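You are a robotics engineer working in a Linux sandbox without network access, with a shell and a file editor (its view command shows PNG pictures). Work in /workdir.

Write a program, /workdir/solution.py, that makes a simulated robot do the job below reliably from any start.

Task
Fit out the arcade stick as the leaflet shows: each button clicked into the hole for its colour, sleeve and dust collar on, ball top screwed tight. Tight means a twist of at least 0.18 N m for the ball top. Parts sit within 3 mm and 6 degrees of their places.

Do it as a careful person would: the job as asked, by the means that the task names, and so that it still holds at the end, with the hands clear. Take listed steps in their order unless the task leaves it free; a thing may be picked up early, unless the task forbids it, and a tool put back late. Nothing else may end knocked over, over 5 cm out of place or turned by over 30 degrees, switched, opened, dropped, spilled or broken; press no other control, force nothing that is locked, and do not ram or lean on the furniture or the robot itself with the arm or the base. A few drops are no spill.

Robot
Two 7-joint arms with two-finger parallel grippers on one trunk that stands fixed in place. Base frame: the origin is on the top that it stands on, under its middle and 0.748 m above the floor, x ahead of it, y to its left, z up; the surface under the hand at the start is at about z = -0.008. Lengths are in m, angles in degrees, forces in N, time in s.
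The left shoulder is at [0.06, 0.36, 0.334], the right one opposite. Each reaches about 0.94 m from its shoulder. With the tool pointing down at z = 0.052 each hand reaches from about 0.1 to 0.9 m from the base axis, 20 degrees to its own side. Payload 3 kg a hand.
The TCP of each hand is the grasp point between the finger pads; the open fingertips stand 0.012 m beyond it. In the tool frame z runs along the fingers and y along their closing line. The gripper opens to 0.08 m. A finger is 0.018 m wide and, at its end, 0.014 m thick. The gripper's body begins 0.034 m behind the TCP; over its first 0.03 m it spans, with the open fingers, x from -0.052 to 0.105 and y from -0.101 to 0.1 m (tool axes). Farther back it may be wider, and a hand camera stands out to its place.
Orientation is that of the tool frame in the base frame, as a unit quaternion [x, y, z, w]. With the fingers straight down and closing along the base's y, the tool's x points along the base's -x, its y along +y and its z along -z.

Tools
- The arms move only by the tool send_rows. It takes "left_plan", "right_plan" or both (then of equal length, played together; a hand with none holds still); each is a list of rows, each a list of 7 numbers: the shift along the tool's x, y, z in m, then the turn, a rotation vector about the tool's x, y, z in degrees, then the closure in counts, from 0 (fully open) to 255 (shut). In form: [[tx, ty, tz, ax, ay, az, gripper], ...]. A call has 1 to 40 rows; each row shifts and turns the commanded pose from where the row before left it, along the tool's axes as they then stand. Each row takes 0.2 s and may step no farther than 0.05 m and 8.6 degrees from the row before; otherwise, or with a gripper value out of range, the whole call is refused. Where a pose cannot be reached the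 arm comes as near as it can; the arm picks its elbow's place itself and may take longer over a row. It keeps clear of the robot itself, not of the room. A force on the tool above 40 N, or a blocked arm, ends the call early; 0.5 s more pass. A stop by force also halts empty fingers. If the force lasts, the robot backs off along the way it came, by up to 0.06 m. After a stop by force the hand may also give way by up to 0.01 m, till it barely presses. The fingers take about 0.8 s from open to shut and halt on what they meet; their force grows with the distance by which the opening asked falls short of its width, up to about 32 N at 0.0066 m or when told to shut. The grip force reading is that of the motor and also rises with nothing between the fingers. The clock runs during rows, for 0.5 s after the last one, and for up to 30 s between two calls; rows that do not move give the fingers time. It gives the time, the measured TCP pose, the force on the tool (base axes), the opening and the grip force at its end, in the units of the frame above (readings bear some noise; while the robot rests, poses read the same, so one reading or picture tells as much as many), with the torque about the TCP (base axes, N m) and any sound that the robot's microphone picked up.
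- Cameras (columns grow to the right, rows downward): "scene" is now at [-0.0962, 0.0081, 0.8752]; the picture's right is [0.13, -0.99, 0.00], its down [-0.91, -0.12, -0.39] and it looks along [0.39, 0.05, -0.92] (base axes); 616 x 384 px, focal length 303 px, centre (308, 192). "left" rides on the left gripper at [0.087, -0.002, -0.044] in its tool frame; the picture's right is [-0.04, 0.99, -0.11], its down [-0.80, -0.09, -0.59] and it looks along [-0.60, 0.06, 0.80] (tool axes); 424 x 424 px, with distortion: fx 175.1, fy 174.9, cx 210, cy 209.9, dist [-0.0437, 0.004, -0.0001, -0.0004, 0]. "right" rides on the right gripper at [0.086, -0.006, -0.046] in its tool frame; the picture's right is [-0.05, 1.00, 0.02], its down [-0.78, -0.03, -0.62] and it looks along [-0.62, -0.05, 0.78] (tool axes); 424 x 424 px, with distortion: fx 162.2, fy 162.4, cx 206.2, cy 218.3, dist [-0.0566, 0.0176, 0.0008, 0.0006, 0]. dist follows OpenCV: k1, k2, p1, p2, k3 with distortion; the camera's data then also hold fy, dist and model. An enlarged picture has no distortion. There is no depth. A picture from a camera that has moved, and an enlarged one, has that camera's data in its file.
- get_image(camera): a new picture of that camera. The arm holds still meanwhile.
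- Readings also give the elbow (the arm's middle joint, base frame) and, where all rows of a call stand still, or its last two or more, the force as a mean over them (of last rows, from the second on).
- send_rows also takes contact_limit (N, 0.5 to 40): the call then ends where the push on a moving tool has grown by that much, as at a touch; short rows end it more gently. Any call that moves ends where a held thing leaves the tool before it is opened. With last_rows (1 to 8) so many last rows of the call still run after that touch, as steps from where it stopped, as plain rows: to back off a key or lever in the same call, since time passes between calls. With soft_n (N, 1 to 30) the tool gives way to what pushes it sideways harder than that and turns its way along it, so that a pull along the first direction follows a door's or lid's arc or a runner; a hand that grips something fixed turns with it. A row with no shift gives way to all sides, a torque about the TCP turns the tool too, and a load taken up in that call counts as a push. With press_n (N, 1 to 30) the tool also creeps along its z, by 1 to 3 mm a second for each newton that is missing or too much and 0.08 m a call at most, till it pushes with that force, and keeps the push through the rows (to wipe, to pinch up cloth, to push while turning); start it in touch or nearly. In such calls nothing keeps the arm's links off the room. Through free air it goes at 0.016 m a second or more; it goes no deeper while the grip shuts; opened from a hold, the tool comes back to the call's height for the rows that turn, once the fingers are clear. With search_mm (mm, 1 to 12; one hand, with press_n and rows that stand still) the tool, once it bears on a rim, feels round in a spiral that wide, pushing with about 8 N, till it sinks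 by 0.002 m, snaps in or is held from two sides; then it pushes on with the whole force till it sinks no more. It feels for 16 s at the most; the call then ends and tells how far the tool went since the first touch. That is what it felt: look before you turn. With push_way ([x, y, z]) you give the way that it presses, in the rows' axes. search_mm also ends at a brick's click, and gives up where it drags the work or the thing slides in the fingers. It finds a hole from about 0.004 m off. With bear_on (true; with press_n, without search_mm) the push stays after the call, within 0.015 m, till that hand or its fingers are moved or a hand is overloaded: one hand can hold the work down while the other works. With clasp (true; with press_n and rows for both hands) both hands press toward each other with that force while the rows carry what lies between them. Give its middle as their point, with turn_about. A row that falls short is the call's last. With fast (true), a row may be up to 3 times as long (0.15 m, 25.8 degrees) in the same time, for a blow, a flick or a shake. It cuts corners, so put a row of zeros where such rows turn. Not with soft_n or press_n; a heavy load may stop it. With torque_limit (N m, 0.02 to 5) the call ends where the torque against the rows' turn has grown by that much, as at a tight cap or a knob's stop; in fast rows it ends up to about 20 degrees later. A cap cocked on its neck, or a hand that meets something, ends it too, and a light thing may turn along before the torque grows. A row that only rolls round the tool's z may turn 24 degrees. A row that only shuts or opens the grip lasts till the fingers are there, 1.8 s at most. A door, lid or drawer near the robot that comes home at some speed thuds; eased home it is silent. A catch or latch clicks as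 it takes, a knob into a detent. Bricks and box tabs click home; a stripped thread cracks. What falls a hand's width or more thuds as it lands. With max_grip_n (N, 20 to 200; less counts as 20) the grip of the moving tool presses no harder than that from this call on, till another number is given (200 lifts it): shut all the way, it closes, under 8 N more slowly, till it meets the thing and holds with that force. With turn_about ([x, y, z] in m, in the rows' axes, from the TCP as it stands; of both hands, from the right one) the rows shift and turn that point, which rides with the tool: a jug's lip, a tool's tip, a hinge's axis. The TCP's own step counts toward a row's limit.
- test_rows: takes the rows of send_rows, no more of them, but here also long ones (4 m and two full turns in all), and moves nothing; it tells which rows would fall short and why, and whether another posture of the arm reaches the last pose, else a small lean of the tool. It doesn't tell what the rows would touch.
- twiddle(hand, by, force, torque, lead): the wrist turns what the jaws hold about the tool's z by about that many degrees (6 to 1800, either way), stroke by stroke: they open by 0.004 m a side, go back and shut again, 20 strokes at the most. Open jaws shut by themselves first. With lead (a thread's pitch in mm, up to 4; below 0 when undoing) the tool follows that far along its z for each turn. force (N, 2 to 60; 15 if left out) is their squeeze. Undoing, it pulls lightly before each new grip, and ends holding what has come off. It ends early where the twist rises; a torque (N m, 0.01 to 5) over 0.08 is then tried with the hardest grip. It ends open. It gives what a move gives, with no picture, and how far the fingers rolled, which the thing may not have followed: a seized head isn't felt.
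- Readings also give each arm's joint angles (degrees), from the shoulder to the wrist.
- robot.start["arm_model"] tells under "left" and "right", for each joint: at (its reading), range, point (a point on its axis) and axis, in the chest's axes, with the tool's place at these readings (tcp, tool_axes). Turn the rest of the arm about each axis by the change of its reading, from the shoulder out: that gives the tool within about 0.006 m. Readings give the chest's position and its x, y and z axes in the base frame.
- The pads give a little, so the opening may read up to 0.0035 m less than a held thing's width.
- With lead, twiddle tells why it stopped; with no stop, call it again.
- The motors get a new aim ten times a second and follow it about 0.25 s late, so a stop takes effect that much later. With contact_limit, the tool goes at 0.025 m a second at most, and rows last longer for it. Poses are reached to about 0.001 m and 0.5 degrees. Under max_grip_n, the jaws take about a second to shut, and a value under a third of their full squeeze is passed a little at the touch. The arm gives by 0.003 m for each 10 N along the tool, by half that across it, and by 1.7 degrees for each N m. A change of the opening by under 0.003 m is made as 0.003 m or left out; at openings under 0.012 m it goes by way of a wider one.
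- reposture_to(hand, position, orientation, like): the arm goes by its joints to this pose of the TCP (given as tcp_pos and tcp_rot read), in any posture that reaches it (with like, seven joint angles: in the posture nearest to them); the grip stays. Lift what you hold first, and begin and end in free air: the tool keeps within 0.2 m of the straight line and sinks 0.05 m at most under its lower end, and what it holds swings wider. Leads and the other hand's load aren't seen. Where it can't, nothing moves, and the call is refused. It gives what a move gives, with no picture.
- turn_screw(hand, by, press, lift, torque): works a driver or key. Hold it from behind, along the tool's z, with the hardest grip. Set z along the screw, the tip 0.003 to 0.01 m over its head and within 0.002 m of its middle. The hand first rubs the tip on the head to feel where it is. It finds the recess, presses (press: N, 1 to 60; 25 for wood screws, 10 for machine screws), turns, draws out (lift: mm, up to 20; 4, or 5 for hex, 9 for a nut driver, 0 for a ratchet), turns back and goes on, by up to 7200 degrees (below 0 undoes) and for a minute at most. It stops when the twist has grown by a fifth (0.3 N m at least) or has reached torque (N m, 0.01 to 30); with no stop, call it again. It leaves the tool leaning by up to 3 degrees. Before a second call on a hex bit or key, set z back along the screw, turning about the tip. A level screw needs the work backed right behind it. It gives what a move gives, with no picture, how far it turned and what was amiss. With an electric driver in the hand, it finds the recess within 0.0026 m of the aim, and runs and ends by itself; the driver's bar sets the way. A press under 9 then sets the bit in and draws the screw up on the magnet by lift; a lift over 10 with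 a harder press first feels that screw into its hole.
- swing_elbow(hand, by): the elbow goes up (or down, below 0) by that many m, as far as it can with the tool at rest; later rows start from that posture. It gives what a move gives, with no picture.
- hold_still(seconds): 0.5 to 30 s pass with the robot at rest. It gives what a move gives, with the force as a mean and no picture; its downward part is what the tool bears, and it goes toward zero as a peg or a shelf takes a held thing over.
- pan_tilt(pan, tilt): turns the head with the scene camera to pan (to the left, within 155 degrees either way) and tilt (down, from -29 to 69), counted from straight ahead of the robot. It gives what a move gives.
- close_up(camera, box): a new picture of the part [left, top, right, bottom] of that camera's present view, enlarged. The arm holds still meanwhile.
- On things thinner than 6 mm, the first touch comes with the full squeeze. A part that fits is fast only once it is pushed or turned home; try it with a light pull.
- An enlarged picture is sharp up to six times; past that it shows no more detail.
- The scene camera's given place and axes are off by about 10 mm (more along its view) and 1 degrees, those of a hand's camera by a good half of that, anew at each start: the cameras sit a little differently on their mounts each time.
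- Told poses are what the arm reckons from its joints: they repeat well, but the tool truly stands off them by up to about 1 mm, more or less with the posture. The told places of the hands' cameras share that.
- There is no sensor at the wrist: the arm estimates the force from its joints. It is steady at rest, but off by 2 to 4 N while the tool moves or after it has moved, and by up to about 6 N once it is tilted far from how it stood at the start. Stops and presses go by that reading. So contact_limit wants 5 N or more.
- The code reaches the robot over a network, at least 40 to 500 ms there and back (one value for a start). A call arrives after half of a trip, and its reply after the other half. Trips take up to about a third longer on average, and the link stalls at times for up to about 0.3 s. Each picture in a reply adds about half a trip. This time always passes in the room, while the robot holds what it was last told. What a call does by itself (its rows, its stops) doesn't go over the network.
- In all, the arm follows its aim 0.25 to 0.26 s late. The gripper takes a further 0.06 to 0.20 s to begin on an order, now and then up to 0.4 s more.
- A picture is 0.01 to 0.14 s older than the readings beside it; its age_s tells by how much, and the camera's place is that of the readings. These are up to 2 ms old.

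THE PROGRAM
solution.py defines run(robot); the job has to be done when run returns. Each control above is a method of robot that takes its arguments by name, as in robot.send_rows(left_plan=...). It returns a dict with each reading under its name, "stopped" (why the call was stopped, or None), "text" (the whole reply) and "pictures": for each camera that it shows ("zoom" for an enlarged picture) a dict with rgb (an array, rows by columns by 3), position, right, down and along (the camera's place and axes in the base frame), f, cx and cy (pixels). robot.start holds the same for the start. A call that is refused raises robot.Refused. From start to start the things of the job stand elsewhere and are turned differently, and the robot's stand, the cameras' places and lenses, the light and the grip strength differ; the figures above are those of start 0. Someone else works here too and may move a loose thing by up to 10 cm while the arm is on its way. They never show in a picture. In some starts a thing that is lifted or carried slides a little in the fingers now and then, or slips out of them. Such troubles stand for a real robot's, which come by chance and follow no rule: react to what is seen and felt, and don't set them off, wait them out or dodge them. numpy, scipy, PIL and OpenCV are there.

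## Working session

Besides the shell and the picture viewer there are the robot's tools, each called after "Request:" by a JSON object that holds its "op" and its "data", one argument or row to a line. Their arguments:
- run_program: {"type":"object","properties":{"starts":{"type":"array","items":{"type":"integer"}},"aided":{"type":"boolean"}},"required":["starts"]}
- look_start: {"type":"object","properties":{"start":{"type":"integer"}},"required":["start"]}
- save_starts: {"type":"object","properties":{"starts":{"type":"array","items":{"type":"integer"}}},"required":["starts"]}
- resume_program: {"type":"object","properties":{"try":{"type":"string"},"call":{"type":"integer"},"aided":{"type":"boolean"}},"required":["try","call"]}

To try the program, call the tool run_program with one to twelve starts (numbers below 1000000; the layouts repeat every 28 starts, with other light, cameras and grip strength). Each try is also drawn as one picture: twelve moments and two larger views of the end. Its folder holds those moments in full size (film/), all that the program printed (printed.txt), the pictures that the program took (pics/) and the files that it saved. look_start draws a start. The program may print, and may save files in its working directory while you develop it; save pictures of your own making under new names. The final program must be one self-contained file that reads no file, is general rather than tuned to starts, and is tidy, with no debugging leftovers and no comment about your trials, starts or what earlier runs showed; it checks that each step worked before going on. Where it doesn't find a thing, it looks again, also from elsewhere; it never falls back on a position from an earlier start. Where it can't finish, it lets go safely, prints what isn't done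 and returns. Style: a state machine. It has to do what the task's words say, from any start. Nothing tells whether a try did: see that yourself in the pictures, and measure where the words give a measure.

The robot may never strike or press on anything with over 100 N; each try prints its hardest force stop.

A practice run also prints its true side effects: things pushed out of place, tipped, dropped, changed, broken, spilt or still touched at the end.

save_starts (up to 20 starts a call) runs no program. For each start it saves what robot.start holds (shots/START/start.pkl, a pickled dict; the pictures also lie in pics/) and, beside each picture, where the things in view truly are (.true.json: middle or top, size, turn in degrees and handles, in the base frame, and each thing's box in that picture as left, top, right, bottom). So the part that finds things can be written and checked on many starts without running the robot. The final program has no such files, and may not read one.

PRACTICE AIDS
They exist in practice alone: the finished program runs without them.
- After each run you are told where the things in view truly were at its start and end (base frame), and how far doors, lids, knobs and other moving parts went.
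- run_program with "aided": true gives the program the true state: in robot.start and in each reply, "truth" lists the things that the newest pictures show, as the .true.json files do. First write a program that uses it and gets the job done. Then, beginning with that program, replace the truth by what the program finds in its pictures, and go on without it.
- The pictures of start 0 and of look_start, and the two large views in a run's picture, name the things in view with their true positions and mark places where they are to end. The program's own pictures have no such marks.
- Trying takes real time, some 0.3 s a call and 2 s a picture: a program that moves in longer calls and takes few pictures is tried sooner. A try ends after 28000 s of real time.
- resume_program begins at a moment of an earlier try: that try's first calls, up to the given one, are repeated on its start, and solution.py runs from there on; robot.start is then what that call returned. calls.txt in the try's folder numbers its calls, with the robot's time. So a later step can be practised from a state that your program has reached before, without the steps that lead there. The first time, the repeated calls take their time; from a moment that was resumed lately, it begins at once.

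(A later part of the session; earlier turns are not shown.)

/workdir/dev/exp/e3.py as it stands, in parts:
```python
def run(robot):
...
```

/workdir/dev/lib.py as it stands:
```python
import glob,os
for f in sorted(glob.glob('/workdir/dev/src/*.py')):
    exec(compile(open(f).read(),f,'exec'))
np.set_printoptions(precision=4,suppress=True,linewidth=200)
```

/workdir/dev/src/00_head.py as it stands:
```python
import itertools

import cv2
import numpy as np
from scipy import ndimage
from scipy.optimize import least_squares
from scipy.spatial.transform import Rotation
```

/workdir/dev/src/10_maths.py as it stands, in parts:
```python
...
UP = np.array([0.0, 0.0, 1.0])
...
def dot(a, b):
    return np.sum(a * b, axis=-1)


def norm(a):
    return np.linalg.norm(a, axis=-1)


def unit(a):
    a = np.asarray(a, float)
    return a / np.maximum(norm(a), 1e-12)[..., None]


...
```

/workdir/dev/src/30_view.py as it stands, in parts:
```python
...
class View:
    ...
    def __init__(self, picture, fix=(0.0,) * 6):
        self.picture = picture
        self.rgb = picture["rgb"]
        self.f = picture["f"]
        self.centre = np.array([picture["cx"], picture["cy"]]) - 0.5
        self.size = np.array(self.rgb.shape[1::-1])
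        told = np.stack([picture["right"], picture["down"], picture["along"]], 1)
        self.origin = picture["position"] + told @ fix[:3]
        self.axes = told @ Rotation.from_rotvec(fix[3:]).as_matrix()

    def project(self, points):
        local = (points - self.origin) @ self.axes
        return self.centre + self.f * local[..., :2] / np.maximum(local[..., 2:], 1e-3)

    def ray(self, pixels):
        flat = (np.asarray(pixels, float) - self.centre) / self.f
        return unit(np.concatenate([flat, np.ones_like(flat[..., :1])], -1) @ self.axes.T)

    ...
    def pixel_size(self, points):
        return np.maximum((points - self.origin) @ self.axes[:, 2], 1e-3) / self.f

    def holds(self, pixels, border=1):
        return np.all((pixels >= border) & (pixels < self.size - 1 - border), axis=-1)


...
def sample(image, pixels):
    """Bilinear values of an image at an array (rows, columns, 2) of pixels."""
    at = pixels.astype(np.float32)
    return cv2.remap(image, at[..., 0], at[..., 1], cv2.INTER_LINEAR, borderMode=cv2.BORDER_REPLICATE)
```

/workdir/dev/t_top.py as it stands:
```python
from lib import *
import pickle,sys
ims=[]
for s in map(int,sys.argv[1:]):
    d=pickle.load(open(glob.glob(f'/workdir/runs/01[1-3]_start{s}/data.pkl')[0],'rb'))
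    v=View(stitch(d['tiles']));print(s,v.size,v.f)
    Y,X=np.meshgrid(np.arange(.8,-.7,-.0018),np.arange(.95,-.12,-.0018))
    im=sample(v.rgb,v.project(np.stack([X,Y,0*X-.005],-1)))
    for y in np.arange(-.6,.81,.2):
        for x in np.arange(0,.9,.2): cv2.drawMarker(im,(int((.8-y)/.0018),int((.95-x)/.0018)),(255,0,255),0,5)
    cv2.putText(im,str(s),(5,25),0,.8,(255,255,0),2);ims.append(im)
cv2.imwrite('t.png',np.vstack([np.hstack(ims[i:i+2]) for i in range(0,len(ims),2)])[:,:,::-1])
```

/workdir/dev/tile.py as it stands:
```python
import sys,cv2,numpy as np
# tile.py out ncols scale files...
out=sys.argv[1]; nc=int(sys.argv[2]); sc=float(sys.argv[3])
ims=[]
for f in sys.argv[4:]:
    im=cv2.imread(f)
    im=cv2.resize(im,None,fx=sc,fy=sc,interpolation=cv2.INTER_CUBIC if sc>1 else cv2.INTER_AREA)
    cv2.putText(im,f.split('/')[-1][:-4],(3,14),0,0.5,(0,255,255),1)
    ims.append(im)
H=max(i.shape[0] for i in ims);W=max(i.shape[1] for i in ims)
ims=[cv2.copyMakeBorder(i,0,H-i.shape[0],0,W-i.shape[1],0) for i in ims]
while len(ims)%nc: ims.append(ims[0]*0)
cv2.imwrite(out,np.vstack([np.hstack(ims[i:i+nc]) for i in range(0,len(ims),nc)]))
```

View /workdir/dev/t.png

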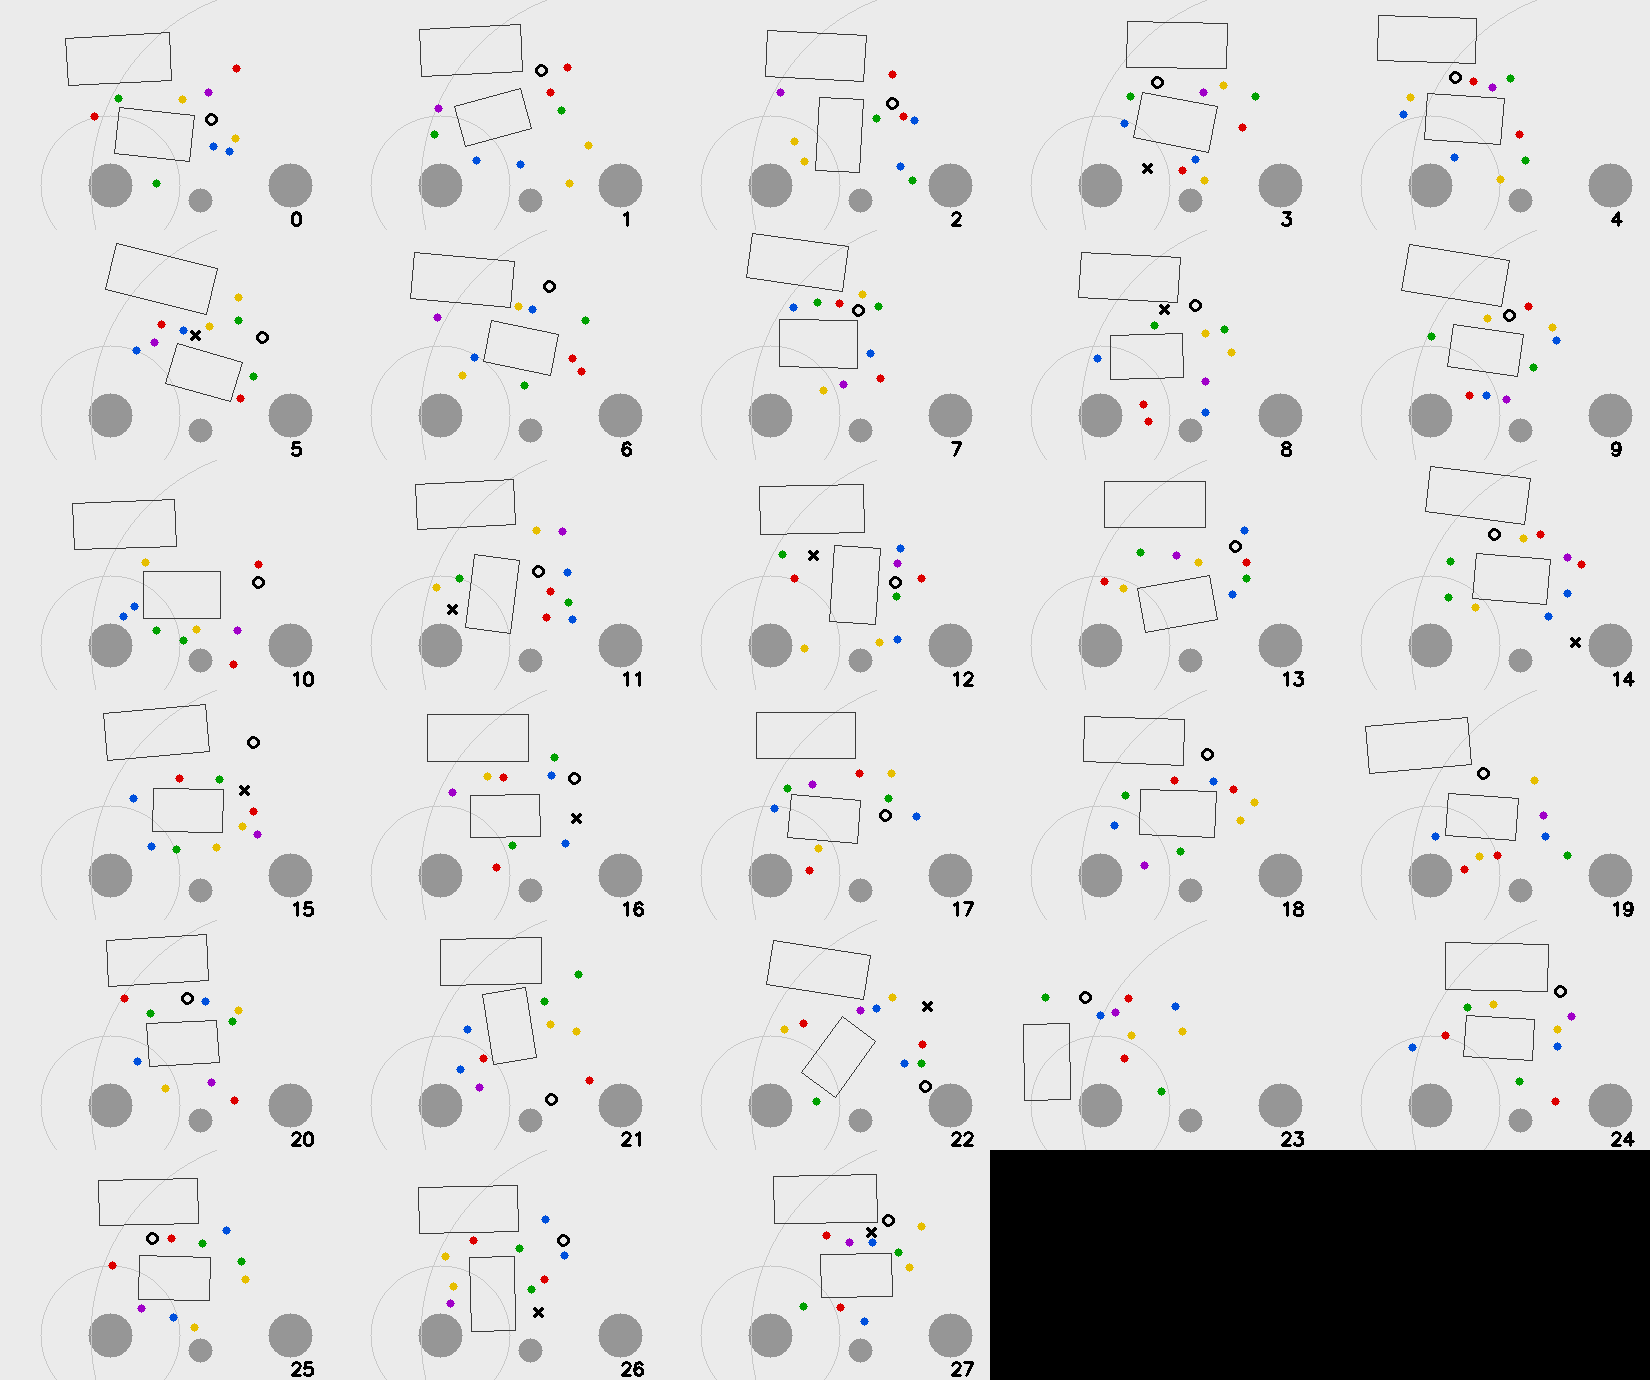

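Request:
{"op": "run_program", "data": {
  "starts": [12,14,19,21,22,23],
  "aided": true
}}

```text
start 12: the program ran to its end; ended at 13 s after 14 calls; force stops 0; side effects: none; picture: runs/012_start12/film.png
truly, at the start (base frame, m): arcade stick case middle [0.3, 0.02, 0.035], turned -4.0 degrees; shaft sleeve middle [0.419, 0.187, 0.005], turned -16.0 degrees; dust collar middle [0.309, -0.14, -0.003], turned 155.0 degrees; blue arcade button middle [0.083, -0.148, 0.006], turned -89.0 degrees; green arcade button middle [0.422, 0.309, 0.006], turned 140.0 degrees; yellow arcade button middle [0.071, -0.076, 0.006], turned 101.0 degrees; red arcade button middle [0.327, 0.262, 0.006], turned -27.0 degrees; yellow arcade button middle [0.045, 0.222, 0.006], turned 1.0 degrees; red arcade button middle [0.327, -0.245, 0.006], turned 97.0 degrees; blue arcade button middle [0.445, -0.163, 0.006], turned -99.0 degrees; green arcade button middle [0.255, -0.144, 0.006], turned 152.0 degrees; ball top middle [0.387, -0.151, 0.008], turned 124.0 degrees; arcade stick leaflet middle [0.601, 0.192, 0.123], turned -89.0 degrees; dust filter middle [0.38, -0.3, -0.005], turned -85.0 degrees; speed knob middle [0.466, -0.432, 0.0], turned 67.0 degrees; white fan middle [0.383, -0.387, -0.001], turned -93.0 degrees
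truly, at the end (base frame, m): arcade stick case middle [0.3, 0.02, 0.035], turned -4.0 degrees; shaft sleeve middle [0.419, 0.187, 0.005], turned -16.0 degrees; dust collar middle [0.309, -0.14, -0.003], turned 155.0 degrees; blue arcade button middle [0.083, -0.148, 0.006], turned -89.0 degrees; green arcade button middle [0.422, 0.309, 0.006], turned 140.0 degrees; yellow arcade button middle [0.071, -0.076, 0.006], turned 101.0 degrees; red arcade button middle [0.327, 0.262, 0.006], turned -27.0 degrees; yellow arcade button middle [0.045, 0.222, 0.006], turned 1.0 degrees; red arcade button middle [0.327, -0.245, 0.006], turned 97.0 degrees; blue arcade button middle [0.445, -0.163, 0.006], turned -99.0 degrees; green arcade button middle [0.255, -0.144, 0.006], turned 152.0 degrees; ball top middle [0.387, -0.151, 0.008], turned 124.0 degrees
truly, parts that move: second window sash turns from 0 (shut) to 80 (open) degrees: 0 at the start, 0 to 0 on the way, 0 at the end

start 14: the program ran to its end; ended at 10 s after 14 calls; force stops 0; side effects: none; picture: runs/012_start14/film.png
truly, at the start (base frame, m): arcade stick case middle [0.324, 0.034, 0.043], turned -95.0 degrees; shaft sleeve middle [0.071, -0.221, 0.013], turned -31.0 degrees; dust collar middle [0.503, 0.101, 0.006], turned -115.0 degrees; green arcade button middle [0.252, 0.286, 0.014], turned -172.0 degrees; red arcade button middle [0.381, -0.247, 0.014], turned -116.0 degrees; yellow arcade button middle [0.487, -0.013, 0.014], turned 104.0 degrees; blue arcade button middle [0.173, -0.115, 0.014], turned -77.0 degrees; yellow arcade button middle [0.209, 0.177, 0.014], turned -25.0 degrees; blue arcade button middle [0.265, -0.188, 0.014], turned 83.0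 degrees; green arcade button middle [0.396, 0.278, 0.014], turned 42.0 degrees; red arcade button middle [0.501, -0.083, 0.014], turned 169.0 degrees; ball top middle [0.409, -0.191, 0.017], turned 26.0 degrees; arcade stick leaflet middle [0.659, 0.169, 0.127], turned -97.0 degrees
truly, at the end (base frame, m): arcade stick case middle [0.324, 0.034, 0.043], turned -95.0 degrees; shaft sleeve middle [0.071, -0.221, 0.013], turned -31.0 degrees; dust collar middle [0.503, 0.101, 0.006], turned -115.0 degrees; green arcade button middle [0.252, 0.286, 0.014], turned -172.0 degrees; red arcade button middle [0.381, -0.247, 0.014], turned -116.0 degrees; yellow arcade button middle [0.487, -0.013, 0.014], turned 104.0 degrees; blue arcade button middle [0.173, -0.115, 0.014], turned -77.0 degrees; yellow arcade button middle [0.209, 0.177, 0.014], turned -25.0 degrees; blue arcade button middle [0.265, -0.188, 0.014], turned 83.0 degrees; green arcade button middle [0.396, 0.278, 0.014], turned 42.0 degrees; red arcade button middle [0.501, -0.083, 0.014], turned 169.0 degrees; ball top middle [0.409, -0.191, 0.017], turned 26.0 degrees; second window handle middle [0.791, -0.187, 0.537], turned to 0.0 degrees (shut 0.0, open 90.0)
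truly, parts that move: second window sash turns from 0 (shut) to 80 (open) degrees: 0 at the start, 0 to 0 on the way, 0 at the end; second window handle turns from 0 (shut) to 90 (open) degrees: 0 at the start, 0 to 0 on the way, 0 at the end

start 19: the program ran to its end; ended at 12 s after 14 calls; force stops 0; side effects: none; picture: runs/012_start19/film.png
truly, at the start (base frame, m): arcade stick case middle [0.292, 0.152, 0.04], turned -94.0 degrees; dust collar middle [0.468, 0.145, 0.005], turned 118.0 degrees; red arcade button middle [0.137, 0.089, 0.013], turned -131.0 degrees; blue arcade button middle [0.214, 0.338, 0.013], turned -158.0 degrees; green arcade button middle [0.14, -0.19, 0.013], turned -35.0 degrees; yellow arcade button middle [0.134, 0.163, 0.013], turned -167.0 degrees; yellow arcade button middle [0.439, -0.056, 0.013], turned 24.0 degrees; red arcade button middle [0.083, 0.222, 0.013], turned 132.0 degrees; blue arcade button middle [0.216, -0.101, 0.013], turned 152.0 degrees; ball top middle [0.298, -0.095, 0.015], turned -73.0 degrees; arcade stick leaflet middle [0.577, 0.406, 0.13], turned -85.0 degrees; second window handle middle [0.79, -0.011, 0.536], turned to 0.0 degrees (shut 0.0, open 90.0); dust filter middle [0.408, -0.187, 0.003], turned -131.0 degrees; dust filter middle [0.316, -0.198, 0.003], turned -88.0 degrees; white fan middle [0.409, -0.275, 0.007], turned -78.0 degrees
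truly, at the end (base frame, m): arcade stick case middle [0.292, 0.152, 0.04], turned -94.0 degrees; dust collar middle [0.468, 0.145, 0.005], turned 118.0 degrees; red arcade button middle [0.137, 0.089, 0.013], turned -131.0 degrees; blue arcade button middle [0.214, 0.338, 0.013], turned -158.0 degrees; green arcade button middle [0.14, -0.19, 0.013], turned -35.0 degrees; yellow arcade button middle [0.134, 0.163, 0.013], turned -167.0 degrees; green arcade button middle [0.256, 0.418, 0.013], turned 157.0 degrees; yellow arcade button middle [0.439, -0.056, 0.013], turned 24.0 degrees; red arcade button middle [0.083, 0.222, 0.013], turned 132.0 degrees; blue arcade button middle [0.216, -0.101, 0.013], turned 152.0 degrees; ball top middle [0.298, -0.095, 0.015], turned -73.0 degrees
truly, parts that move: second window handle turns from 0 (shut) to 90 (open) degrees: 0 at the start, 0 to 0 on the way, 0 at the end

start 21: the program ran to its end; ended at 7 s after 14 calls; force stops 0; side effects: none; picture: runs/012_start21/film.png
truly, at the start (base frame, m): arcade stick case middle [0.376, 0.083, 0.033], turned -171.0 degrees; dust collar middle [0.083, -0.084, -0.003], turned -57.0 degrees; blue arcade button middle [0.201, 0.277, 0.005], turned 99.0 degrees; green arcade button middle [0.584, -0.195, 0.005], turned -153.0 degrees; yellow arcade button middle [0.356, -0.187, 0.005], turned -172.0 degrees; red arcade button middle [0.245, 0.187, 0.005], turned 68.0 degrees; yellow arcade button middle [0.382, -0.08, 0.005], turned -45.0 degrees; red arcade button middle [0.157, -0.238, 0.005], turned -110.0 degrees; blue arcade button middle [0.364, 0.249, 0.005], turned 176.0 degrees; green arcade button middle [0.475, -0.058, 0.005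], turned -27.0 degrees; ball top middle [0.132, 0.203, 0.008], turned 54.0 degrees; arcade stick leaflet middle [0.634, 0.156, 0.12], turned -89.0 degrees
truly, at the end (base frame, m): arcade stick case middle [0.376, 0.083, 0.033], turned -171.0 degrees; shaft sleeve middle [0.151, -0.069, 0.005], turned 124.0 degrees; dust collar middle [0.083, -0.084, -0.003], turned -57.0 degrees; blue arcade button middle [0.201, 0.277, 0.005], turned 99.0 degrees; green arcade button middle [0.584, -0.195, 0.005], turned -153.0 degrees; yellow arcade button middle [0.356, -0.187, 0.005], turned -172.0 degrees; red arcade button middle [0.245, 0.187, 0.005], turned 68.0 degrees; yellow arcade button middle [0.382, -0.08, 0.005], turned -45.0 degrees; red arcade button middle [0.157, -0.238, 0.005], turned -110.0 degrees; blue arcade button middle [0.364, 0.249, 0.005], turned 176.0 degrees; green arcade button middle [0.475, -0.058, 0.005], turned -27.0 degrees; ball top middle [0.132, 0.203, 0.008], turned 54.0 degrees

start 22: the program ran to its end; ended at 8 s after 14 calls; force stops 0; side effects: none; picture: runs/012_start22/film.png
truly, at the start (base frame, m): arcade stick case middle [0.252, 0.085, 0.035], turned -36.0 degrees; shaft sleeve middle [0.454, -0.27, 0.007], turned -1.0 degrees; dust collar middle [0.133, -0.263, 0.0], turned 83.0 degrees; red arcade button middle [0.386, 0.228, 0.008], turned -115.0 degrees; blue arcade button middle [0.228, -0.176, 0.008], turned 25.0 degrees; green arcade button middle [0.073, 0.176, 0.008], turned -74.0 degrees; yellow arcade button middle [0.49, -0.128, 0.008], turned -133.0 degrees; green arcade button middle [0.228, -0.247, 0.008], turned -137.0 degrees; yellow arcade button middle [0.363, 0.301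, 0.008], turned -106.0 degrees; red arcade button middle [0.304, -0.25, 0.008], turned 4.0 degrees; blue arcade button middle [0.446, -0.065, 0.008], turned 81.0 degrees; ball top middle [0.44, -0.001, 0.011], turned 95.0 degrees; arcade stick leaflet middle [0.6, 0.166, 0.119], turned -99.0 degrees; dust filter middle [0.364, -0.349, -0.001], turned -84.0 degrees; dust filter middle [0.278, -0.344, -0.001], turned -100.0 degrees; white fan middle [0.376, -0.43, 0.003], turned -84.0 degrees
truly, at the end (base frame, m): arcade stick case middle [0.252, 0.085, 0.035], turned -36.0 degrees; dust collar middle [0.133, -0.263, 0.0], turned 83.0 degrees; red arcade button middle [0.386, 0.228, 0.008], turned -115.0 degrees; blue arcade button middle [0.228, -0.176, 0.008], turned 25.0 degrees; green arcade button middle [0.073, 0.176, 0.008], turned -74.0 degrees; yellow arcade button middle [0.49, -0.128, 0.008], turned -133.0 degrees; green arcade button middle [0.228, -0.247, 0.008], turned -137.0 degrees; yellow arcade button middle [0.363, 0.301, 0.008], turned -106.0 degrees; red arcade button middle [0.304, -0.25, 0.008], turned 4.0 degrees; blue arcade button middle [0.446, -0.065, 0.008], turned 81.0 degrees; ball top middle [0.44, -0.001, 0.011], turned 95.0 degrees; second window handle middle [0.773, -0.216, 0.532], turned to 0.0 degrees (shut 0.0, open 90.0); second window sash middle [0.833, -0.328, 0.745], turned to 0.0 degrees (shut 0.0, open 80.0)
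truly, parts that move: second window sash turns from 0 (shut) to 80 (open) degrees: 0 at the start, 0 to 0 on the way, 0 at the end; second window handle turns from 0 (shut) to 90 (open) degrees: 0 at the start, 0 to 0 on the way, 0 at the end

start 23: the program ran to its end; ended at 10 s after 14 calls; force stops 0; side effects: none; picture: runs/012_start23/film.png
truly, at the start (base frame, m): arcade stick case middle [0.231, 0.572, 0.038], turned 1.0 degrees; dust collar middle [0.489, 0.419, 0.0], turned -33.0 degrees; green arcade button middle [0.115, 0.115, 0.008], turned -94.0 degrees; red arcade button middle [0.485, 0.247, 0.008], turned 2.0 degrees; yellow arcade button middle [0.339, 0.233, 0.008], turned 173.0 degrees; blue arcade button middle [0.456, 0.059, 0.008], turned -104.0 degrees; yellow arcade button middle [0.354, 0.032, 0.008], turned 2.0 degrees; blue arcade button middle [0.417, 0.357, 0.008], turned 36.0 degrees; green arcade button middle [0.492, 0.578, 0.008], turned -54.0 degrees; red arcade button middle [0.246, 0.262, 0.008], turned -172.0 degrees; ball top middle [0.432, 0.298, 0.011], turned -108.0 degrees; dust filter middle [0.406, -0.067, -0.002], turned -112.0 degrees; dust filter middle [0.324, -0.047, -0.002], turned -119.0 degrees; white fan middle [0.415, -0.166, 0.001], turned -48.0 degrees; white fan middle [0.329, -0.14, 0.001], turned -105.0 degrees; dust filter middle [0.23, -0.038, -0.002], turned -116.0 degrees
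truly, at the end (base frame, m): arcade stick case middle [0.231, 0.572, 0.038], turned 1.0 degrees; shaft sleeve middle [0.059, 0.223, 0.007], turned 74.0 degrees; dust collar middle [0.489, 0.419, 0.0], turned -33.0 degrees; green arcade button middle [0.115, 0.115, 0.008], turned -94.0 degrees; red arcade button middle [0.485, 0.247, 0.008], turned 2.0 degrees; yellow arcade button middle [0.339, 0.233, 0.008], turned 173.0 degrees; blue arcade button middle [0.456, 0.059, 0.008], turned -104.0 degrees; yellow arcade button middle [0.354, 0.032, 0.008], turned 2.0 degrees; blue arcade button middle [0.417, 0.357, 0.008], turned 36.0 degrees; green arcade button middle [0.492, 0.578, 0.008], turned -54.0 degrees; red arcade button middle [0.246, 0.262, 0.008], turned -172.0 degrees; ball top middle [0.432, 0.298, 0.011], turned -108.0 degrees
truly, parts that move: second window handle turns from 0 (shut) to 90 (open) degrees: 0 at the start, 0 to 0 on the way, 0 at the end
```

```bash
cd /workdir/dev; python t_top.py 23 19 22 21
```

```text
23 [1821 1135] 1218.9
19 [1817 1132] 1215.6
22 [1816 1132] 1215.2
21 [1818 1133] 1216.6
```

View /workdir/dev/t.png

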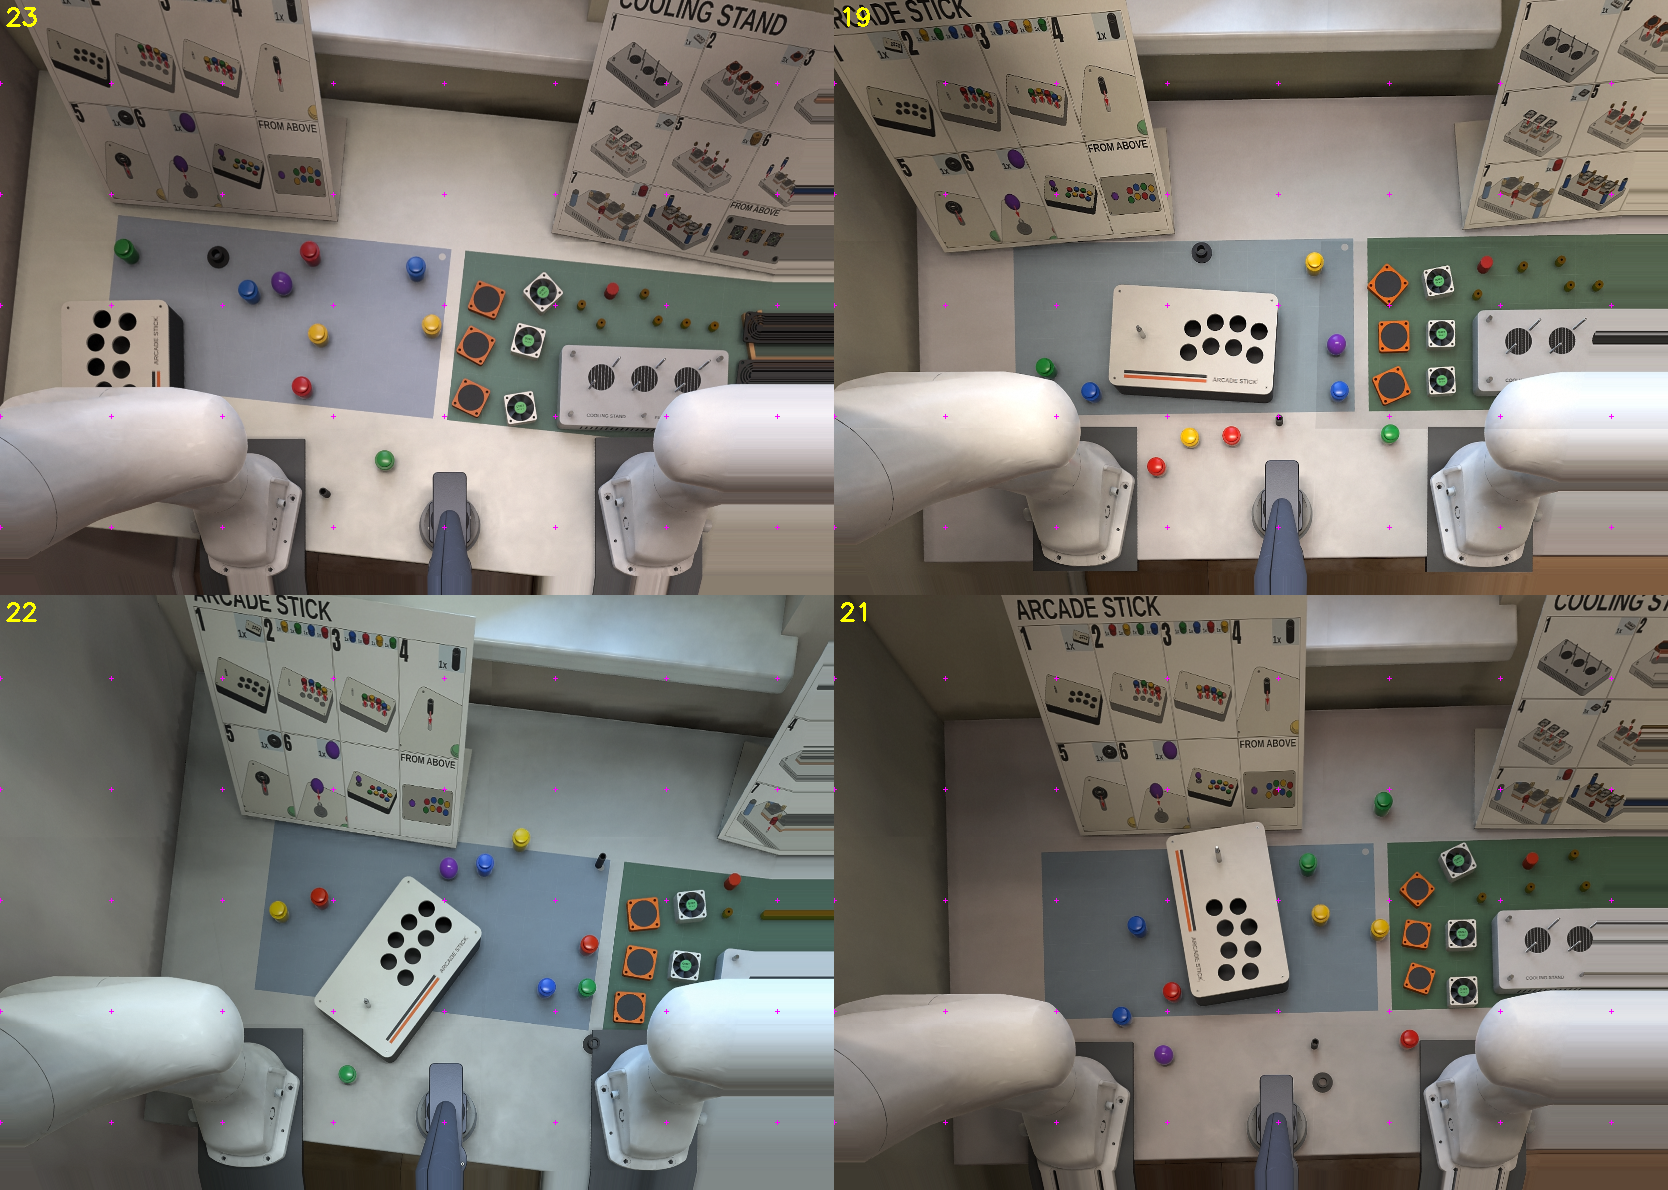

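```bash
cd /workdir; ls runs/008_start3/pics/*.png | xargs -n1 basename | tr '\n' ' '; python -c "
import pickle
for r in ('006','007'):
    d=pickle.load(open(f'runs/{r}_start3/data.pkl','rb'));print({k:(type(v).__name__,len(v)) for k,v in d.items()})
"; python dev/tile.py dev/t.png 5 0.7 $(ls runs/008_start3/pics/*zoom.png | head -15); cat dev/exp/e5.py | head -60
```

```text
000_left.png 000_right.png 000_scene.png 012_right.png 013_zoom.png 018_right.png 019_zoom.png 023_right.png 025_right.png 027_right.png 031_right.png 032_zoom.png 044_right.png 045_zoom.png 050_right.png 051_zoom.png 063_right.png 064_zoom.png 069_right.png 070_zoom.png 082_right.png 083_zoom.png 085_right.png 086_zoom.png {'views': ('list', 16), 'shaft': ('dict', 9), 'blue arcade button pre': ('tuple', 2), 'blue arcade button own': ('tuple', 2), 'blue arcade button': ('tuple', 2), 'shaft sleeve pre': ('tuple', 2), 'shaft sleeve own': ('tuple', 2), 'shaft sleeve': ('tuple', 2), 'dust collar pre': ('tuple', 2), 'dust collar own': ('tuple', 2), 'dust collar': ('tuple', 2)}
{'sh': ('list', 4)}
def tr(robot,h,name):
    r=robot.get_image(camera=h);print('   TRUTH',[(t['name'][:6],t['centre'],t['yaw'],t['tilt'],t['foot_top_z']) for t in r['truth'] if name in t['name'] or 'case' in t['name']]); return r['pictures'][h]
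def run(robot):
    b=B(robot); h='right';S=[.329,.148]
    for by in (180,360,720,1800,720):
        r=b.call('twiddle',hand=h,by=by,force=15,torque=.25,lead=1.25); b.show(h,'tw');print(r['right_joint angles'],r['right_moment'],[l for l in r['text'].split('\n') if len(l)>170])
        b.zoom(h,[*S,.09],2.5,tr(robot,h,'ball'))
```

View /workdir/dev/t.png

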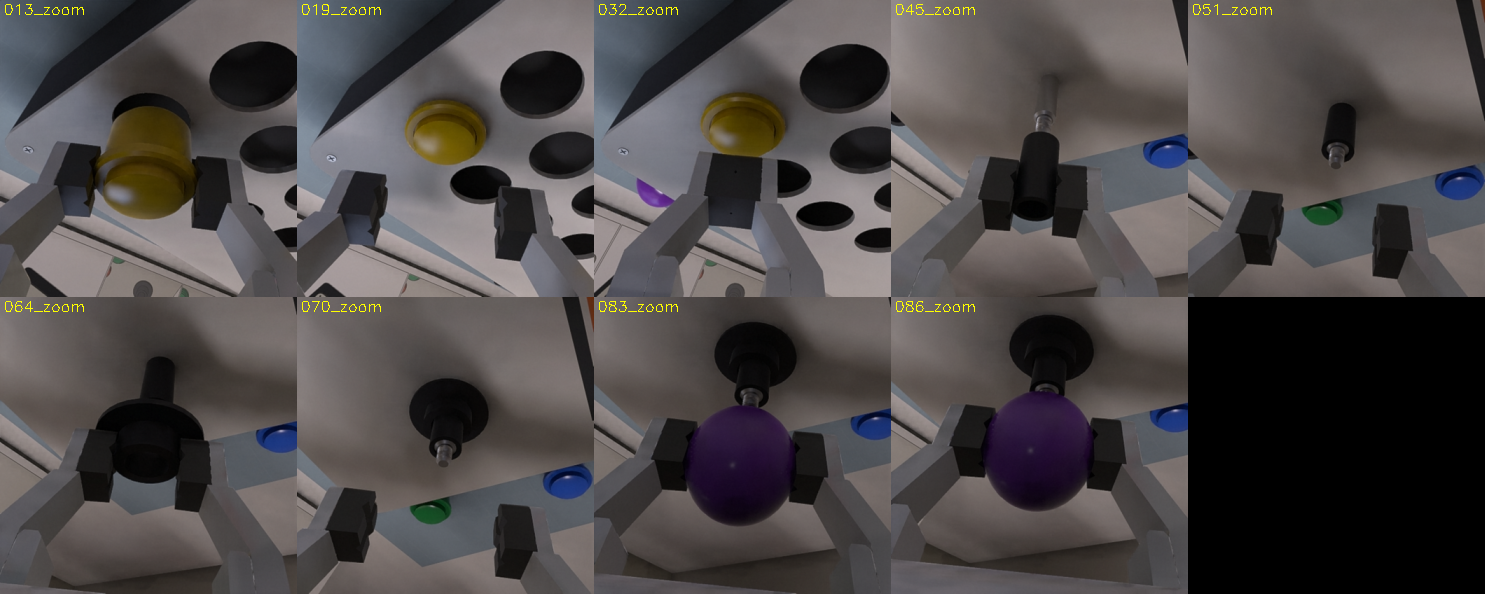

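```bash
cd /workdir/dev; cat > src/40_shapes.py <<'E'
# ---------------------------------------------------------------- the kit
# Sizes are nominal; the kit's scale is measured on the case.

HUES = {"red": 357.0, "yellow": 42.0, "green": 130.0, "blue": 219.0, "purple": 271.0}
COLOURS = ("red", "yellow", "green", "blue")

CASE_HALF = np.array([0.145, 0.088])
CASE_HEIGHT = 0.05
CASE_CORNER = 0.014
HOLE_RADIUS = 0.015
FAR_ROW = np.array([(-0.0018, 0.0188, 0), (0.037, 0.0316, 0), (0.077, 0.0316, 0), (0.1148, 0.0206, 0)])
HOLES = np.concatenate([FAR_ROW, FAR_ROW + (-0.005, -0.042, 0)])
SHAFT = np.array([-0.088, 0.0, 0.0])
SHAFT_HEIGHT = 0.034
BUTTON_BODY = 0.018


class Shape:
    """A body of revolution: convex pieces as rings (radius, height), and where it is gripped."""

    def __init__(self, name, pieces, width, grip_height):
        self.name, self.width, self.grip_height = name, width, grip_height
        self.rings = np.concatenate(pieces)
        self.radius, self.height = self.rings.max(0)
        self.pieces = [np.concatenate([circle(r) + h * UP for r, h in piece]) for piece in pieces]


def circle(radius, count=48):
    angle = (np.arange(count) + 0.5) * 2 * np.pi / count
    return radius * np.stack([np.cos(angle), np.sin(angle), 0 * angle], 1)


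BUTTON = Shape("button", [[(0.0124, 0), (0.014, 0.0024), (0.014, BUTTON_BODY)],
                          [(0.016, BUTTON_BODY), (0.016, 0.0215)],
                          [(0.0115, 0.0215), (0.0115, 0.0258), (0.006, 0.027)]], 0.032, 0.0253)
SLEEVE = Shape("sleeve", [[(0.0065, 0), (0.0065, 0.0255)]], 0.013, 0.0235)
COLLAR = Shape("collar", [[(0.018, 0), (0.018, 0.002)], [(0.0104, 0.002), (0.0104, 0.011)]], 0.0208, 0.016)
BALL = Shape("ball top", [[(0.0168 * np.sin(a), 0.016 - 0.0168 * np.cos(a))
                           for a in np.linspace(0.31, 3.1, 24)]], 0.0336, 0.018)
KINDS = {**{f"{colour} button": (BUTTON, colour) for colour in COLOURS},
         "sleeve": (SLEEVE, "dark"), "collar": (COLLAR, "dark"), "ball top": (BALL, "purple")}


class Part:
    """A loose part; its frame has z along the axis and the origin in the middle."""

    def __init__(self, kind, scale, position, axes=np.eye(3)):
        self.kind, self.scale, self.position, self.axes = kind, scale, np.array(position), axes
        self.shape, self.look = KINDS[kind]
        self.radius, self.height = scale * self.shape.radius, scale * self.shape.height
        self.score = 0.0

    @property
    def axis(self):
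        return self.axes[:, 2]

    @property
    def tilt(self):
        return np.degrees(np.arccos(np.clip(self.axis[2], -1, 1)))

    @property
    def foot(self):
        return self.position - self.axis * self.height / 2

    def depth(self):
        """How far its lowest point is under its middle."""
        radius, height = self.scale * self.shape.rings.T
        return np.max(radius * norm(self.axis[:2]) - (height - self.height / 2) * self.axis[2])

    def pieces(self):
        return [(self.scale * piece - UP * self.height / 2, self.look) for piece in self.shape.pieces]


class Case:
    """The case; its frame lies in the plate, x from the shaft to the holes."""

    def __init__(self, position, axes, scale):
        self.position, self.axes, self.scale = position, axes, scale
        self.fitted = {}
        self.score = 0.0

    def place(self, nominal):
        return self.position + self.scale * np.asarray(nominal) @ self.axes.T

    def rim(self):
        corners = circle(CASE_CORNER, 24)
        return corners + np.sign(corners) * [*(CASE_HALF - CASE_CORNER), 0]

    def covers(self, point, border=0.0):
        return np.all(np.abs((point - self.position) @ self.axes)[:2] < self.scale * CASE_HALF + border)

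    def pieces(self):
        stripe = np.array([(x, y, 0) for x in (-0.1175, 0.028) for y in (-0.0663, -0.0609)])
        pieces = [(self.rim(), "light"), (stripe, "dark")]
        for index, hole in enumerate(HOLES):
            if index in self.fitted:
                pieces += [(piece + hole - BUTTON_BODY * UP, self.fitted[index]) for piece in BUTTON.pieces[1:]]
            else:
                pieces.append((circle(HOLE_RADIUS) + hole, "dark"))
        return [(self.scale * points, look) for points, look in pieces]
E
cat > src/50_fit.py <<'E'
# ---------------------------------------------------------------- fitting outlines


def likeness(rgb, look):
    """How much colours resemble a look; it drops by 1 or more across a clear border."""
    rgb = np.asarray(rgb, np.float32)
    if look not in HUES:
        return np.log(rgb.max(-1) + 4) * (2.5 if look == "light" else -2.5)
    angles = np.radians(HUES[look] - np.array([0, 120, 240], np.float32))
    along, across = rgb @ np.cos(angles), rgb @ np.sin(angles)
    return 4 * np.maximum(along - 0.8 * np.abs(across), 0) / (rgb.max(-1) + 8)


def hull(pixels):
    """Indices of the convex hull and the outward normals of its sides."""
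    index = cv2.convexHull(pixels.astype(np.float32), returnPoints=False)[:, 0]
    return index, unit(np.roll(pixels[index], -1, 0) - pixels[index]) @ [[0, -1], [1, 0]]


def inside(pixels, cloud, border):
    index, normals = hull(cloud)
    return np.all(pixels @ normals.T - dot(cloud[index], normals) < border, axis=1)


def outline(view, body, hiders):
    """Visible points of a body's outline as (points, normals, look), and their share of the whole."""
    pieces = [(body.position + points @ body.axes.T, look) for points, look in body.pieces()]
    clouds = [view.project(points) for points, _ in pieces]
    hiders = [view.project(points) for points in hiders]
    runs, whole = [], 0
    for (points, look), cloud in zip(pieces, clouds):
        index, normals = hull(cloud)
        corners = points[index]
        sides = np.roll(corners, -1, 0) - corners
        ends = np.cumsum(norm(sides))
        at = np.linspace(0, ends[-1], int(150 * np.sqrt(ends[-1])), endpoint=False)
        side = np.searchsorted(ends, at, "right")
        spots = corners[side] + sides[side] - unit(sides[side]) * (ends[side] - at)[:, None]
        pixels, keep = view.project(spots), np.ones(len(spots), bool)
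        for (_, other_look), other in zip(pieces, clouds):
            if other is not cloud and other_look != "light":
                keep &= ~inside(pixels, other, 0.5)
        whole += keep.sum()
        keep &= view.holds(pixels, 4)
        for other in hiders:
            keep &= ~inside(pixels, other, 3)
        if keep.any():
            runs.append((spots[keep], normals[side][keep], look))
    return runs, sum(len(run[0]) for run in runs) / whole


def find_edges(view, points, normals, look, reach):
    """For outline points, the planes of sight through the outermost fitting edge within reach."""
    pixels, size = view.project(points), view.pixel_size(points)
    span = np.ceil(reach / np.median(size)) + 4
    steps = np.arange(-span, span + 0.1, 0.5)
    along = normals @ [[0, 1], [-1, 0]]
    lines = pixels[:, None] + normals[:, None] * steps[:, None]
    profile = np.mean([sample(view.smooth, lines + s * along[:, None]) for s in (-1, 0, 1)], 0)
    like = likeness(profile, look)
    gate = np.clip(like[:, :-10] - like[:, 10:], 0, 1)
    slope = norm(profile[:, 6:-4] - profile[:, 4:-6])
    before, here, after = slope[:, :-2], slope[:, 1:-1], slope[:, 2:]
    strength = here * gate[:, 1:-1] * ((here > before) & (here >= after) & (gate[:, 1:-1] > 0.3))
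    strong = strength > 0.45 * strength.max(1, keepdims=True)
    pick = np.arange(len(points)), strong.shape[1] - 1 - np.argmax(strong[:, ::-1], 1)
    bend = np.minimum(before[pick] - 2 * here[pick] + after[pick], -1e-6)
    offset = steps[6:][pick[1]] + np.clip(0.25 * (before[pick] - after[pick]) / bend, -0.25, 0.25)
    edge = pixels + normals * offset[:, None]
    return unit(np.cross(view.ray(edge), view.ray(edge + along))), strong.any(1)


def fit(view, body, slack, reaches, hiders=(), frame=np.eye(3)):
    """A copy of the body moved onto its outline in the view, scored by the share of it that is matched.

    slack tells how far it may be off: three shifts (m) and three turns (degrees) in the frame's axes.
    """
    start, body = body, copy.copy(body)
    slack = np.array([*slack[:3], *np.radians(slack[3:])])
    moved = np.zeros(6)
    for reach in reaches:
        runs, share = outline(view, body, hiders)
        if share < 0.15:
            body.score = 0.0
            break
        points = np.concatenate([run[0] for run in runs])
        planes, found = map(np.concatenate, zip(*[find_edges(view, *run, reach) for run in runs]))
        gap = dot(planes, points - view.origin)
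        J = np.hstack([planes @ frame, np.cross(points - body.position, planes) @ frame]) * slack
        noise = 0.00015 + 0.5 * view.pixel_size(points)
        step = np.zeros(6)
        for width in np.geomspace(reach, reach / 6, 5):
            weight = found / (1 + ((gap + J @ step) / np.maximum(width, noise)) ** 2) ** 2 / (1.5 * noise) ** 2
            step = -np.linalg.solve(J.T * weight @ J + np.eye(6), J.T * weight @ gap + moved)
        moved += step
        body.position = start.position + frame @ (moved * slack)[:3]
        body.axes = Rotation.from_rotvec(frame @ (moved * slack)[3:]).as_matrix() @ start.axes
        body.score = np.mean(found & (np.abs(gap + J @ step) < 2 * noise)) * min(1.0, share / 0.35)
    return body
E
sed -i 's/^import itertools/import copy\nimport itertools/' src/00_head.py
python - <<'E'
import re
p='/workdir/dev/src/30_view.py';s=open(p).read()
s=s.replace('''        self.rgb = picture["rgb"]
''','''        self.smooth = cv2.GaussianBlur(picture["rgb"].astype(np.float32), (0, 0), 0.7)
''').replace("self.rgb.shape[1::-1]","self.smooth.shape[1::-1]")
open(p,'w').write(s)
E
cat >> lib.py <<'E'
import pickle,sys,time
def load(s): return pickle.load(open(glob.glob(f'/workdir/runs/01[1-3]_start{s}/data.pkl')[0],'rb'))
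def draw(view,body,hiders=(),mag=1,crop=None,im=None):
    if im is None: im=cv2.resize((255*(view.picture['rgb']/255.)**.6).astype(np.uint8),None,fx=mag,fy=mag,interpolation=cv2.INTER_CUBIC)
    for P,N,look in outline(view,body,hiders)[0]:
        for u in view.project(P): cv2.circle(im,tuple(np.round(((u+.5)*mag-.5)*16).astype(int).tolist()),12,(0,255,255),-1,cv2.LINE_AA,4)
    if crop:
        u=(view.project(body.position)+.5)*mag; im=cv2.getRectSubPix(im,(crop,crop),tuple(map(float,u)))
    return im
def mont(ims,n,f='/workdir/dev/t.png'):
    ims=list(ims);ims+=[ims[0]*0]*(-len(ims)%n)
    cv2.imwrite(f,np.vstack([np.hstack(ims[i:i+n]) for i in range(0,len(ims),n)])[:,:,::-1])
E
grep -n "pre'\|own'\|data\[" exp/e2.py exp/e3.py | cut -c1-260
```

```text
exp/e2.py:13:    data['views']=views
exp/e2.py:18:    p=b.img('left'); data['shaft']=b.zoom('left',sh,5,p)
exp/e2.py:27:        data[n+' pre']=(b.pose('left'),b.zoom('left',P,3))
exp/e2.py:32:        data[n+' own']=(b.pose('left'),b.zoom('left',b.pose('left')[0]-[0,0,.012],3))
exp/e2.py:33:        data[n]=(b.pose('left'),b.zoom('right',b.pose('left')[0]-[0,0,.012],6))
exp/e3.py:13:    sh=np.array([.345,.145,.065]);data['sh']=[]
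exp/e3.py:16:        p=b.img(h); data['sh'].append((b.pose(h),p,b.zoom(h,sh,5,p)))
```

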